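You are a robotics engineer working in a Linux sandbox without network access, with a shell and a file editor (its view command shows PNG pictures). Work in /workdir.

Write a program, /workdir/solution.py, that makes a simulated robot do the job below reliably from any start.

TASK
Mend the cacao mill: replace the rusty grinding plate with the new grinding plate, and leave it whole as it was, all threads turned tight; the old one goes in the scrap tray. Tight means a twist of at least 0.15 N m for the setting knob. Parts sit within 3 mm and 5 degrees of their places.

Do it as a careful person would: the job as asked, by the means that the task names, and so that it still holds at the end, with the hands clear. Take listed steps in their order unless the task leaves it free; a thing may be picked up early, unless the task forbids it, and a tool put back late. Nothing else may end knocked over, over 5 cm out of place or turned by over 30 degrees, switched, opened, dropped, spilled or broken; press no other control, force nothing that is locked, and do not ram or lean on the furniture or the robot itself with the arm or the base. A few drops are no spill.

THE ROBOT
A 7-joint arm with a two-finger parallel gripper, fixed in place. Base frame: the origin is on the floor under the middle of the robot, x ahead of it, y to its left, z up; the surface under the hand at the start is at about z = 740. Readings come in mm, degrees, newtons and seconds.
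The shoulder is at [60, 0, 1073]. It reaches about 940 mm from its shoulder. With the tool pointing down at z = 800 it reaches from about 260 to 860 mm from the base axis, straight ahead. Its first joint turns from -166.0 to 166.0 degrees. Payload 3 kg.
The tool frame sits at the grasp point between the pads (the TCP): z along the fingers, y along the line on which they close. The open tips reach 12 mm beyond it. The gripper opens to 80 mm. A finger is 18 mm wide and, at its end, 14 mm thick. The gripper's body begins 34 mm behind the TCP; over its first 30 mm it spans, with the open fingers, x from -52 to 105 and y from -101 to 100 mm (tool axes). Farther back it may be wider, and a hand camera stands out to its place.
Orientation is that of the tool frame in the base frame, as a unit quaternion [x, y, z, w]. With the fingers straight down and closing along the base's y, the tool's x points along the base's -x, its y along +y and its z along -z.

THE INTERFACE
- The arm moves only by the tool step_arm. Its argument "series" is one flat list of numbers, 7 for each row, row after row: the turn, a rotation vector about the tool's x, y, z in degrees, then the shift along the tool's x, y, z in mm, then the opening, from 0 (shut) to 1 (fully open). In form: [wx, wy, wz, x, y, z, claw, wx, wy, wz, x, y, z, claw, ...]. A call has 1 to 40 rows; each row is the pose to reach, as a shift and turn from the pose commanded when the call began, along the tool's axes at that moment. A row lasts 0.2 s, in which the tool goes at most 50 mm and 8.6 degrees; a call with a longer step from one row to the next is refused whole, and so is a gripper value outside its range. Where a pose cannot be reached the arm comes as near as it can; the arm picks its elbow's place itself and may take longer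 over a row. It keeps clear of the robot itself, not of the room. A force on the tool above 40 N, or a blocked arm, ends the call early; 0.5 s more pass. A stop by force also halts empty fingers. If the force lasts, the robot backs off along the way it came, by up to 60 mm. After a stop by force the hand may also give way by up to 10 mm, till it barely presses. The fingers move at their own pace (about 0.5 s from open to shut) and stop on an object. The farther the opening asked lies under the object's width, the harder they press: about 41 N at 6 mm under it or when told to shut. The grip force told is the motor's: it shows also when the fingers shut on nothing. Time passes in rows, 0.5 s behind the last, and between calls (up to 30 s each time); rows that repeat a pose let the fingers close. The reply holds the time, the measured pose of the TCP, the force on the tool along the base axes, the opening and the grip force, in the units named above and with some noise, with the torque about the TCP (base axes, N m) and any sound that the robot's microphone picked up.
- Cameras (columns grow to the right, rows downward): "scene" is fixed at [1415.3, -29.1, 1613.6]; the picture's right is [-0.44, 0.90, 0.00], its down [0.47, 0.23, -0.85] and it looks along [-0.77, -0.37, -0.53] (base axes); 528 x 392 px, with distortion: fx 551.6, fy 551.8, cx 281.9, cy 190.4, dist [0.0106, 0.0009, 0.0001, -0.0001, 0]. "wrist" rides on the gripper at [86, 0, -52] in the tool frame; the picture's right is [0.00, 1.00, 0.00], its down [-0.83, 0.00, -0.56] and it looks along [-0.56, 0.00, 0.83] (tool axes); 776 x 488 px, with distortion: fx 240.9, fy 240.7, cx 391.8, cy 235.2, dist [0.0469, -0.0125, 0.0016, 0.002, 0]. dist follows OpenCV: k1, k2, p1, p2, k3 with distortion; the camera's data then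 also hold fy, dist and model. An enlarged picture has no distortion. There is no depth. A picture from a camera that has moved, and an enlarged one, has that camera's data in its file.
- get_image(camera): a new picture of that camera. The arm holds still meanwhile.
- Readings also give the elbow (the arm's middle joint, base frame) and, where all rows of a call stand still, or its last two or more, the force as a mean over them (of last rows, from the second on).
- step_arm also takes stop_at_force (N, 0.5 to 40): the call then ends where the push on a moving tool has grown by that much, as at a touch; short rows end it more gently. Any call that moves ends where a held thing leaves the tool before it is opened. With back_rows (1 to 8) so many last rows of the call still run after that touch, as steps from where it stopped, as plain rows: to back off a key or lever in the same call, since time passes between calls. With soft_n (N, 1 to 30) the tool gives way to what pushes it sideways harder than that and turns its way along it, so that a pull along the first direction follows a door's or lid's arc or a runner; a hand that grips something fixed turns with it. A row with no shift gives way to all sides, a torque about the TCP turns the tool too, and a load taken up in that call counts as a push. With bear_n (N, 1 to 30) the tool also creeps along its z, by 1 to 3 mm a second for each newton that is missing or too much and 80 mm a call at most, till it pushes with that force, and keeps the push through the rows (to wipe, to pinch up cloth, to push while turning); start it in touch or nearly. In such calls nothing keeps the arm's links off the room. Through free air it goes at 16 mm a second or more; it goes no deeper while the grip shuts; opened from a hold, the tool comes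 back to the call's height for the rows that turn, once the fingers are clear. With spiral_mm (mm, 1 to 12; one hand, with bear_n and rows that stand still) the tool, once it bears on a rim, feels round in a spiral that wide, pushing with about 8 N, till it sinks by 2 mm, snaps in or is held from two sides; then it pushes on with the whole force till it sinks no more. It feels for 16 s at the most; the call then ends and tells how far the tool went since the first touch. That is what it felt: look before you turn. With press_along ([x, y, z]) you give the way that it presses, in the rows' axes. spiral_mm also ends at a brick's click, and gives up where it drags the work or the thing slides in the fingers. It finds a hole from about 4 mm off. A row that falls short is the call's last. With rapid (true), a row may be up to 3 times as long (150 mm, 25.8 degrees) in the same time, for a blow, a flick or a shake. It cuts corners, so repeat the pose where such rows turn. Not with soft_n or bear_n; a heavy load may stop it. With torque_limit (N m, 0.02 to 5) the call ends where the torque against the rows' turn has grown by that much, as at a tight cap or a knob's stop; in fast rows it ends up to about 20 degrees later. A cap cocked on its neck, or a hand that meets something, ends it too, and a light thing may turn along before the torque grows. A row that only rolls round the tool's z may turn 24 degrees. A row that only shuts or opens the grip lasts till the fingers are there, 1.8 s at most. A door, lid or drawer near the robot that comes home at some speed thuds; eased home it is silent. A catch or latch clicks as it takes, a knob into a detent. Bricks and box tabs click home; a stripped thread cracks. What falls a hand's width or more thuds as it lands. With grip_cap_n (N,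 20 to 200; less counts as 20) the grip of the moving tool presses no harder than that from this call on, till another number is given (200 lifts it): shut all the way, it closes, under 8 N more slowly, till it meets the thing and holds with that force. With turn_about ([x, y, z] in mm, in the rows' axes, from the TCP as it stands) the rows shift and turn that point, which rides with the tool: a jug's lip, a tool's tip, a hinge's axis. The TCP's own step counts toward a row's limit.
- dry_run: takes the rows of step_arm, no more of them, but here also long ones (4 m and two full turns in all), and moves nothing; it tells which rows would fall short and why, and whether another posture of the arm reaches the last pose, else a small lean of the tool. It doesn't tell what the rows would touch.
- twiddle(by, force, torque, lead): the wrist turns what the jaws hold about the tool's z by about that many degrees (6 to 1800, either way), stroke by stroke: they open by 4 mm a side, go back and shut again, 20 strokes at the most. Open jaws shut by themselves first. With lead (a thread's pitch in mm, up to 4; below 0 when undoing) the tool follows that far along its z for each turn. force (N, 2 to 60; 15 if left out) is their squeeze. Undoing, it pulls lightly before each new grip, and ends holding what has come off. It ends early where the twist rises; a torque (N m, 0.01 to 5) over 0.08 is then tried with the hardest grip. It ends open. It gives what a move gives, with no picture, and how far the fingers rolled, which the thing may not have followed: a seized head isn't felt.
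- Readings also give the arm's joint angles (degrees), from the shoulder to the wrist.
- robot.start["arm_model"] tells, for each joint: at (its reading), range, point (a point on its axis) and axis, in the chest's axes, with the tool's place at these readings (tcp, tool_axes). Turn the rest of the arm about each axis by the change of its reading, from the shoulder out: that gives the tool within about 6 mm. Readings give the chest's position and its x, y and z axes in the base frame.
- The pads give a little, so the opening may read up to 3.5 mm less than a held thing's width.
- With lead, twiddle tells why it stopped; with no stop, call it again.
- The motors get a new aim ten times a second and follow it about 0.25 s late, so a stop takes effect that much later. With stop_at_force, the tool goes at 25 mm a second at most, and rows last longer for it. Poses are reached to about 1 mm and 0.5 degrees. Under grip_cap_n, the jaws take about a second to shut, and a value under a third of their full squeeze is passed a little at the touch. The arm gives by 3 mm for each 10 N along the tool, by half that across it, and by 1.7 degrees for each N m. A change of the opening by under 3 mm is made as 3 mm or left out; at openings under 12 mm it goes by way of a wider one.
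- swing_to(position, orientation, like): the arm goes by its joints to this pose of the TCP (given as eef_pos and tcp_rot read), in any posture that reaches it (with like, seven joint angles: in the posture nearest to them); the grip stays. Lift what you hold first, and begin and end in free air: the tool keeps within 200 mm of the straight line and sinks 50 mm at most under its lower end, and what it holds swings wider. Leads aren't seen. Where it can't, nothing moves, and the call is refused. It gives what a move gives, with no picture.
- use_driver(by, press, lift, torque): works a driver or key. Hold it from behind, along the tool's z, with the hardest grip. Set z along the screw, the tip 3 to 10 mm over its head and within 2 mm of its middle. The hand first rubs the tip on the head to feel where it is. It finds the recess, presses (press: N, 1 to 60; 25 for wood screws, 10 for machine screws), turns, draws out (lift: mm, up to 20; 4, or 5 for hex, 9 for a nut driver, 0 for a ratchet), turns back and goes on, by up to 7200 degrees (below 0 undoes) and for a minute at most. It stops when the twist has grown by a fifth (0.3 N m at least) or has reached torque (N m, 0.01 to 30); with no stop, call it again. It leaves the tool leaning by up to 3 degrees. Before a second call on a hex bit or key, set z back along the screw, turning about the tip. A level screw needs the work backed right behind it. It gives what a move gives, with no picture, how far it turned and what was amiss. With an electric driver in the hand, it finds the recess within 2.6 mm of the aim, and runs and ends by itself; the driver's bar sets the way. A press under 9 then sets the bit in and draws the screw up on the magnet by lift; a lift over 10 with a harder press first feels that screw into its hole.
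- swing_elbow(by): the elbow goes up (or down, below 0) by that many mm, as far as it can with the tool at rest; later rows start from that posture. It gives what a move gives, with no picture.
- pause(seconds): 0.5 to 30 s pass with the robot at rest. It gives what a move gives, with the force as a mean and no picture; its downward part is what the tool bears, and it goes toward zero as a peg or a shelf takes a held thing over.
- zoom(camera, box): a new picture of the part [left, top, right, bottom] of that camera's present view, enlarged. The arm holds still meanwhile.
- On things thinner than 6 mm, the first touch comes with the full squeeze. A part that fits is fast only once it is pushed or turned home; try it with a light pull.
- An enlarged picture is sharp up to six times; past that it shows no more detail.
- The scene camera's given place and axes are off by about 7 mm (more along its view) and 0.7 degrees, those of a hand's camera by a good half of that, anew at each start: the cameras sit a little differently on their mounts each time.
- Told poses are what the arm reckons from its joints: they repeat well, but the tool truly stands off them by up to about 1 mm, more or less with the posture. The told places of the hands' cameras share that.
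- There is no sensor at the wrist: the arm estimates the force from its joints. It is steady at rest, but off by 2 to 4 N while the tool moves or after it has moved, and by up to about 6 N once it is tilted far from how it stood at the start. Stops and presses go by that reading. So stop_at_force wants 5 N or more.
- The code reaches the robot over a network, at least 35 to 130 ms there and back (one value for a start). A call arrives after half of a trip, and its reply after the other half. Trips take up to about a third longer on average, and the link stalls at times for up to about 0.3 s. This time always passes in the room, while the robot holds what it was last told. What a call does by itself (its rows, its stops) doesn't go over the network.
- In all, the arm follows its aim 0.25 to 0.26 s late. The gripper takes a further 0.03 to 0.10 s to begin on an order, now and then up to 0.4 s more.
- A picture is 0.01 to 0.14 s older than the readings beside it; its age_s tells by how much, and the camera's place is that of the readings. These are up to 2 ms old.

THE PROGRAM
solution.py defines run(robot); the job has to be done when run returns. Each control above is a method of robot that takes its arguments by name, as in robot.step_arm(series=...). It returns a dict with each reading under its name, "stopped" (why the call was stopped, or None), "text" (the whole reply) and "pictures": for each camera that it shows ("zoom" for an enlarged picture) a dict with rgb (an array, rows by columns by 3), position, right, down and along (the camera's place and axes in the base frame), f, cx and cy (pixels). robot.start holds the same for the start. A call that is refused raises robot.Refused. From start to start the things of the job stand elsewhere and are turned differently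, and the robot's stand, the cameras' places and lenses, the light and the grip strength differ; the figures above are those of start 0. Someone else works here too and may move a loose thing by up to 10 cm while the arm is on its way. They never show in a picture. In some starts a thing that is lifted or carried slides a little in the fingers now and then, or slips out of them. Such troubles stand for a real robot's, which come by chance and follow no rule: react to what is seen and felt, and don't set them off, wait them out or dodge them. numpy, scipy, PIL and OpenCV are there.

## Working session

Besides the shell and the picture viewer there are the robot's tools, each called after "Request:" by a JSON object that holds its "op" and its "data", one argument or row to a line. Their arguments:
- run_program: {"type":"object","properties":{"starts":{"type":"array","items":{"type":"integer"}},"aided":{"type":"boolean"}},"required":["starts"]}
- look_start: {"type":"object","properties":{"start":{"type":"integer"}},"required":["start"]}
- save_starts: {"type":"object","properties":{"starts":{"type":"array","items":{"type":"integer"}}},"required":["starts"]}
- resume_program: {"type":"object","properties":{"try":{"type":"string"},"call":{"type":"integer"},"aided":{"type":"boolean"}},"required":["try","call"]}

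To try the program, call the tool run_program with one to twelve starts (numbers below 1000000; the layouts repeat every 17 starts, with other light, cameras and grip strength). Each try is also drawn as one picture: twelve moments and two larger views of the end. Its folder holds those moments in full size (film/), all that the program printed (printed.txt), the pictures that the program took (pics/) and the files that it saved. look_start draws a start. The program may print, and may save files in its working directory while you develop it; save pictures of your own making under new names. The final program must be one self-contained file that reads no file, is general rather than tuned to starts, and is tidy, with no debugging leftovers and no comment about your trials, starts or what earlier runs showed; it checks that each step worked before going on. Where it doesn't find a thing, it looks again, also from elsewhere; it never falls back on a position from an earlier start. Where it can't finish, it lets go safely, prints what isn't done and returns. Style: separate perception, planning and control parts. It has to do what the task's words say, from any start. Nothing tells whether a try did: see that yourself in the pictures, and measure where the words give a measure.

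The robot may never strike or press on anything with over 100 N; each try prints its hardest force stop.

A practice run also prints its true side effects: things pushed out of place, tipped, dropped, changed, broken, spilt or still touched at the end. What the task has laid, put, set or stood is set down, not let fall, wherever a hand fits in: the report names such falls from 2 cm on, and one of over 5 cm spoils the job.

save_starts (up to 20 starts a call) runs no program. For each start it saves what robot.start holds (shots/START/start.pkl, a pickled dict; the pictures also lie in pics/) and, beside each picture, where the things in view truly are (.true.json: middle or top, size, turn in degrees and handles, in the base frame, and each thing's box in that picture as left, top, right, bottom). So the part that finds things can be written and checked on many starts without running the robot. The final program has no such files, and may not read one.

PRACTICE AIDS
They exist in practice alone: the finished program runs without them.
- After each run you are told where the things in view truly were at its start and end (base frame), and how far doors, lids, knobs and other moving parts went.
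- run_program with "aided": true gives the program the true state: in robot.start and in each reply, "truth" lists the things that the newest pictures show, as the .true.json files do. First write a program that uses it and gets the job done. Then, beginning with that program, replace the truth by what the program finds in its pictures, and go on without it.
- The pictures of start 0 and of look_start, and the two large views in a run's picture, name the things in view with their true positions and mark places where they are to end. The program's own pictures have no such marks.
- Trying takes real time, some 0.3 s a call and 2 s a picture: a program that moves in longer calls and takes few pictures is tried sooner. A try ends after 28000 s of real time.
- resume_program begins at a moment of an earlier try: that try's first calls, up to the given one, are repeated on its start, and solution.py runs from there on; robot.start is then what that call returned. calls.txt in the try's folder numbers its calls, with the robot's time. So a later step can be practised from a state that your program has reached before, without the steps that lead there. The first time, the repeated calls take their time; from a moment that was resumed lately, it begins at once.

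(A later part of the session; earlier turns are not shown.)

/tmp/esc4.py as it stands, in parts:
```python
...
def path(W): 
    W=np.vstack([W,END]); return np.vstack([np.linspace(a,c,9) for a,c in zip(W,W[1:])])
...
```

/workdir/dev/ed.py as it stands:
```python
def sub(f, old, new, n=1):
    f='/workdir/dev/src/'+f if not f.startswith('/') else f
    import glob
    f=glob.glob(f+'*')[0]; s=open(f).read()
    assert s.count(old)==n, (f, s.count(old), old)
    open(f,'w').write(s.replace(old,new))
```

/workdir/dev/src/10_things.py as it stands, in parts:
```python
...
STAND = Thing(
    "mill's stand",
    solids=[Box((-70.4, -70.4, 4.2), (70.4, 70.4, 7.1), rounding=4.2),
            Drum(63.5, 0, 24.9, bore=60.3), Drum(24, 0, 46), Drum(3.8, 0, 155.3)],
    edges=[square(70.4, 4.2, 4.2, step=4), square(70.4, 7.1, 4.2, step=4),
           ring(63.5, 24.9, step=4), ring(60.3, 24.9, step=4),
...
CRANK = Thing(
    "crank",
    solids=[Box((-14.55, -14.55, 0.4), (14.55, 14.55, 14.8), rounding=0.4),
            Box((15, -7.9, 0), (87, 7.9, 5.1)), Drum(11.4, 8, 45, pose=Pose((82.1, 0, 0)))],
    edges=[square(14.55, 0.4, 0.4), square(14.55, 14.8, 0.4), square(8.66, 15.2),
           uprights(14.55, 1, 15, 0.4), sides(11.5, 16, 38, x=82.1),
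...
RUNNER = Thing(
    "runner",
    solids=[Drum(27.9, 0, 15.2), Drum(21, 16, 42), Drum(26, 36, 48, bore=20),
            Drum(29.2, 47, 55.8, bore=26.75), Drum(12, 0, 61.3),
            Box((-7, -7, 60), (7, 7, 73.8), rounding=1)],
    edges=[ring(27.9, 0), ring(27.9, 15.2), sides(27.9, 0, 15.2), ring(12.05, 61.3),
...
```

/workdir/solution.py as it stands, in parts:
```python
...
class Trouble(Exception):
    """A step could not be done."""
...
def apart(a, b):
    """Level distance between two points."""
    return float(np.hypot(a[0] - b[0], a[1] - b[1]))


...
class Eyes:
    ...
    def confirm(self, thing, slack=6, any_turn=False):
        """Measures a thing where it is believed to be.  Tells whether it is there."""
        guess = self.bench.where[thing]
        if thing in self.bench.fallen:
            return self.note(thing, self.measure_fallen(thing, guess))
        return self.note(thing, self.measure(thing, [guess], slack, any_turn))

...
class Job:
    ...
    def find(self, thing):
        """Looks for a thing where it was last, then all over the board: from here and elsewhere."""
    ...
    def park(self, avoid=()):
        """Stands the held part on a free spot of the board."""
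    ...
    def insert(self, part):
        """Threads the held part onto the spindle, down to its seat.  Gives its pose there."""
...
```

View /tmp/m728.png

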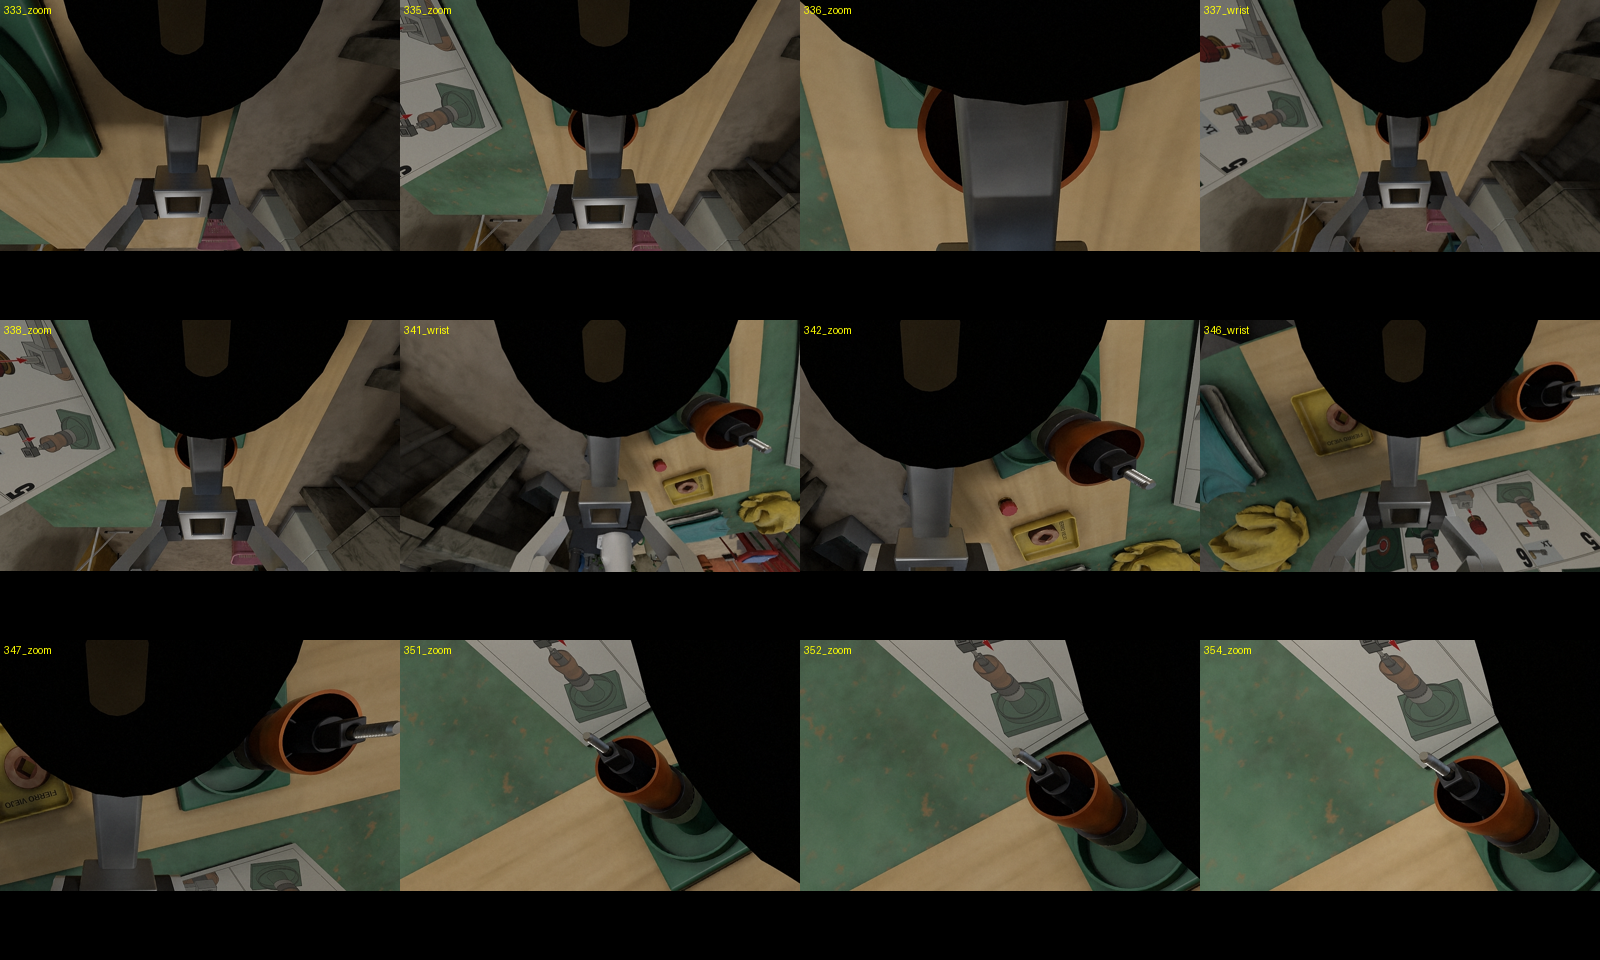

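```bash
cd /workdir; python - <<'E'
import sys; sys.path.insert(0,'/workdir/dev')
from ed import sub
sub('50', '''        """Looks where the mill is.  Where the held crank hides the stand, the hopper tells."""
        if self.eyes.confirm(STAND):
            return
        hopper = self.arm.held is CRANK and self.eyes.hopper(self.bench.where[RUNNER])
        if not hopper or apart(hopper.p, self.bench.where[STAND].p) > 4:
            self.find(STAND)
''', '''        """Looks where the mill is.  Where the held crank hides the stand, the hopper tells.

        If the load blocks every view, it is set down, and the empty hand looks.
        """
        just_seen, self.mill_just_seen = self.mill_just_seen, False
        if self.eyes.confirm(STAND) or just_seen:
            return
        hopper = self.arm.held is CRANK and self.eyes.hopper(self.bench.where[RUNNER])
        if hopper and apart(hopper.p, self.bench.where[STAND].p) <= 4:
            return
        with contextlib.suppress(Trouble):
            return self.find(STAND)
        self.park()
        self.find(STAND)
        self.mill_just_seen = True
        raise Trouble("the load had to be set down to see the mill")
''')
sub('50', '''        self.swings = itertools''', '''        self.mill_just_seen = False
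        self.swings = itertools''')
E
grep -n "^class .*Trouble\|^class Slipped\|^class NoWay" -A3 dev/src/*.py | cut -c1-140; grep -n "^STAND" -A14 dev/src/10_things.py | grep -c blobs
for d in runs/106_start*; do echo $d $(stat -c %y $d/solution.py | cut -c12-19) $(stat -c %y $d/pics/000_scene.png | cut -c12-19) $(stat -c %y $d/film.png | cut -c12-19); done; cat dev/mockall.sh; sed -n 1,200p dev/mock.py | cut -c1-170 | grep -n "class \|def \|argv\|environ"
```

```text
dev/src/00_head.py:24:class Trouble(Exception):
dev/src/00_head.py-25-    """A step could not be done."""
dev/src/00_head.py-26-
dev/src/00_head.py-27-
dev/src/00_head.py:28:class NoWay(Trouble):
dev/src/00_head.py-29-    """No motion that is in reach and clear was found."""
dev/src/00_head.py-30-
dev/src/00_head.py-31-
dev/src/00_head.py:32:class Slipped(Trouble):
dev/src/00_head.py-33-    """The held part has left the fingers."""
dev/src/00_head.py-34-
dev/src/00_head.py-35-    def __init__(self, part, pose):
0
runs/106_start722 22:56:00 00:00:00 00:00:00
runs/106_start723 22:55:21 00:00:00 00:00:00
runs/106_start724 22:56:45 00:00:00 00:00:00
runs/106_start725 22:55:21 00:00:00 00:00:00
runs/106_start726 22:55:19 00:00:00 00:00:00
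runs/106_start727 22:56:42 00:00:00 00:00:00
runs/106_start728 22:55:20 00:00:00 00:00:00
runs/106_start729 22:56:05 00:00:00 00:00:00
runs/106_start730 22:56:05 00:00:00 00:00:00
runs/106_start731 22:56:00 00:00:00 00:00:00
runs/106_start732 22:56:40 00:00:00 00:00:00
runs/106_start736 22:56:45 00:00:00 00:00:00
cd /workdir; (python dev/mock.py 0 1 2 3 4 5 6 7 8 > /tmp/m1.txt &  python dev/mock.py 9 10 11 12 13 14 15 16 > /tmp/m2.txt; wait); cat /tmp/m1.txt /tmp/m2.txt | grep -E "===|^cost|^park cost|^tray cost|\.Trouble|took|RELAY|Error" | tr '\n' ' ' | sed 's/===/\n===/g; s/park cost/P/g; s/cost/c/g; s/  */ /g; s/ 0\.\]/]/g'
6:class Mock:
7:    class Refused(Exception): pass
8:    def __init__(s,i):
15:    def rep(s,stopped=None):
20:    def step_arm(s,series,**k):
35:    def top(s,n):
38:    def twiddle(s,**k): return s.rep('done')
39:    def get_image(s,**k): return dict(s.rep(),pictures={'wrist':{'rgb':np.zeros((4,4,3),np.uint8)},'zoom':{'rgb':np.zeros((4,4,3),np.uint8)}})
43:    for i in map(int,sys.argv[1:]):
```

```bash
cd /workdir; for r in 099 100 101 102 103 105 106; do for d in $(ls -d runs/${r}_* 2>/dev/null | head -2); do echo $d $(stat -c %y $d/solution.py | cut -c12-19) $(stat -c %z $d/film.png | cut -c12-19) $(wc -l < $d/calls.txt); done; done; sed -n 40,100p dev/mock.py | cut -c1-220; cat dev/build.sh
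```

```text
runs/100_start687 19:52:48 20:20:37 521
runs/101_start698 20:28:35 20:59:28 460
runs/101_start699 20:28:53 20:58:30 414
runs/102_start710 21:04:22 21:24:42 362
runs/102_start711 21:04:32 21:25:34 394
runs/103_start702 21:33:02 21:44:51 265
runs/103_start719 21:33:02 21:52:24 436
runs/105_start702 22:04:22 22:51:48 1187
runs/106_start722 22:56:00 23:22:45 361
runs/106_start723 22:55:21 23:24:29 381
    zoom=get_image
if __name__=='__main__':
    import os; os.chdir('/tmp')
    for i in map(int,sys.argv[1:]):
        print('=== start',i); t=time.time(); S.run(Mock(i)); print('took',round(time.time()-t))
cd /workdir; cat dev/src/*.py > solution.py; [ "$1" = dev ] && cat dev/hook.py >> solution.py; python -c "import solution" ; rm -f trace.txt; wc -l solution.py
```

```bash
cd /workdir; sh dev/build.sh; awk 'length>100' solution.py | wc -l; diff solution.py /tmp/solution_106.py; md5sum solution.py; cp solution.py /tmp/solution_107.py
```

```text
2351 solution.py
0
1762d1761
<         self.mill_just_seen = False
1995,2000c1994,1995
<         """Looks where the mill is.  Where the held crank hides the stand, the hopper tells.
< 
<         If the load blocks every view, it is set down, and the empty hand looks.
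<         """
<         just_seen, self.mill_just_seen = self.mill_just_seen, False
<         if self.eyes.confirm(STAND) or just_seen:
---
>         """Looks where the mill is.  Where the held crank hides the stand, the hopper tells."""
>         if self.eyes.confirm(STAND):
2003,2010c1998,1999
<         if hopper and apart(hopper.p, self.bench.where[STAND].p) <= 4:
<             return
<         with contextlib.suppress(Trouble):
<             return self.find(STAND)
<         self.park()
<         self.find(STAND)
<         self.mill_just_seen = True
<         raise Trouble("the load had to be set down to see the mill")
---
>         if not hopper or apart(hopper.p, self.bench.where[STAND].p) > 4:
>             self.find(STAND)
099b1f661dc47788670ecf02b0d8771d  solution.py
```

Request:
{"op": "run_program", "data": {
  "starts": [728]
}}

```text
start 728: the program ran to its end; ended at 1103 s after 525 calls; force stops 0; side effects: none; picture: runs/107_start728/film.png
truly, at the start (base frame, mm): grinding plate middle [766.0, -83.0, 757.0], turned 50.0 degrees; mill runner middle [758.0, 98.0, 851.0], turned -135.0 degrees; copper hopper middle [758.0, 98.0, 850.0], turned -135.0 degrees; mill crank middle [730.0, 69.0, 898.0], turned -135.0 degrees; setting knob middle [758.0, 98.0, 905.0], turned -135.0 degrees; rusty grinding plate middle [758.0, 98.0, 806.0], turned -135.0 degrees; scrap top [532.0, -72.0, 756.0], turned -135.0 degrees; scrap tray middle [532.0, -72.0, 762.0], turned -135.0 degrees; folded teal t-shirt middle [315.0, -269.0, 771.0], turned -134.0 degrees
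truly, at the end (base frame, mm): grinding plate middle [758.0, 98.0, 806.0], turned 46.0 degrees; mill runner middle [758.0, 97.0, 851.0], turned -132.0 degrees; copper hopper middle [759.0, 97.0, 850.0], turned -132.0 degrees; mill crank middle [731.0, 69.0, 899.0], turned -134.0 degrees; setting knob middle [758.0, 98.0, 904.0], turned 172.0 degrees; rusty grinding plate middle [542.0, -60.0, 764.0], turned 180.0 degrees; scrap top [533.0, -73.0, 756.0], turned -135.0 degrees; cacao mill stand middle [758.0, 98.0, 830.0], turned -135.0 degrees; cacao mill work board middle [730.0, 126.0, 746.0], turned -135.0 degrees; leaflet middle [884.0, -184.0, 873.0], turned -131.0 degrees; scrap tray middle [533.0, -73.0, 762.0], turned -135.0 degrees
Done: find the mill, the tray and the new plate
Done: unscrew the setting knob
Done: take off the crank
Done: take off the runner and hopper
Done: put the rusty plate in the scrap tray
Done: fit the new plate
Done: fit the runner and hopper
Setback: the load had to be set down to see the mill
Done: fit the crank
Done: screw the setting knob tight
Done: see that the rusty plate is still in the tray
```

```bash
cd /workdir; md5sum solution.py
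```

```text
099b1f661dc47788670ecf02b0d8771d  solution.py
```

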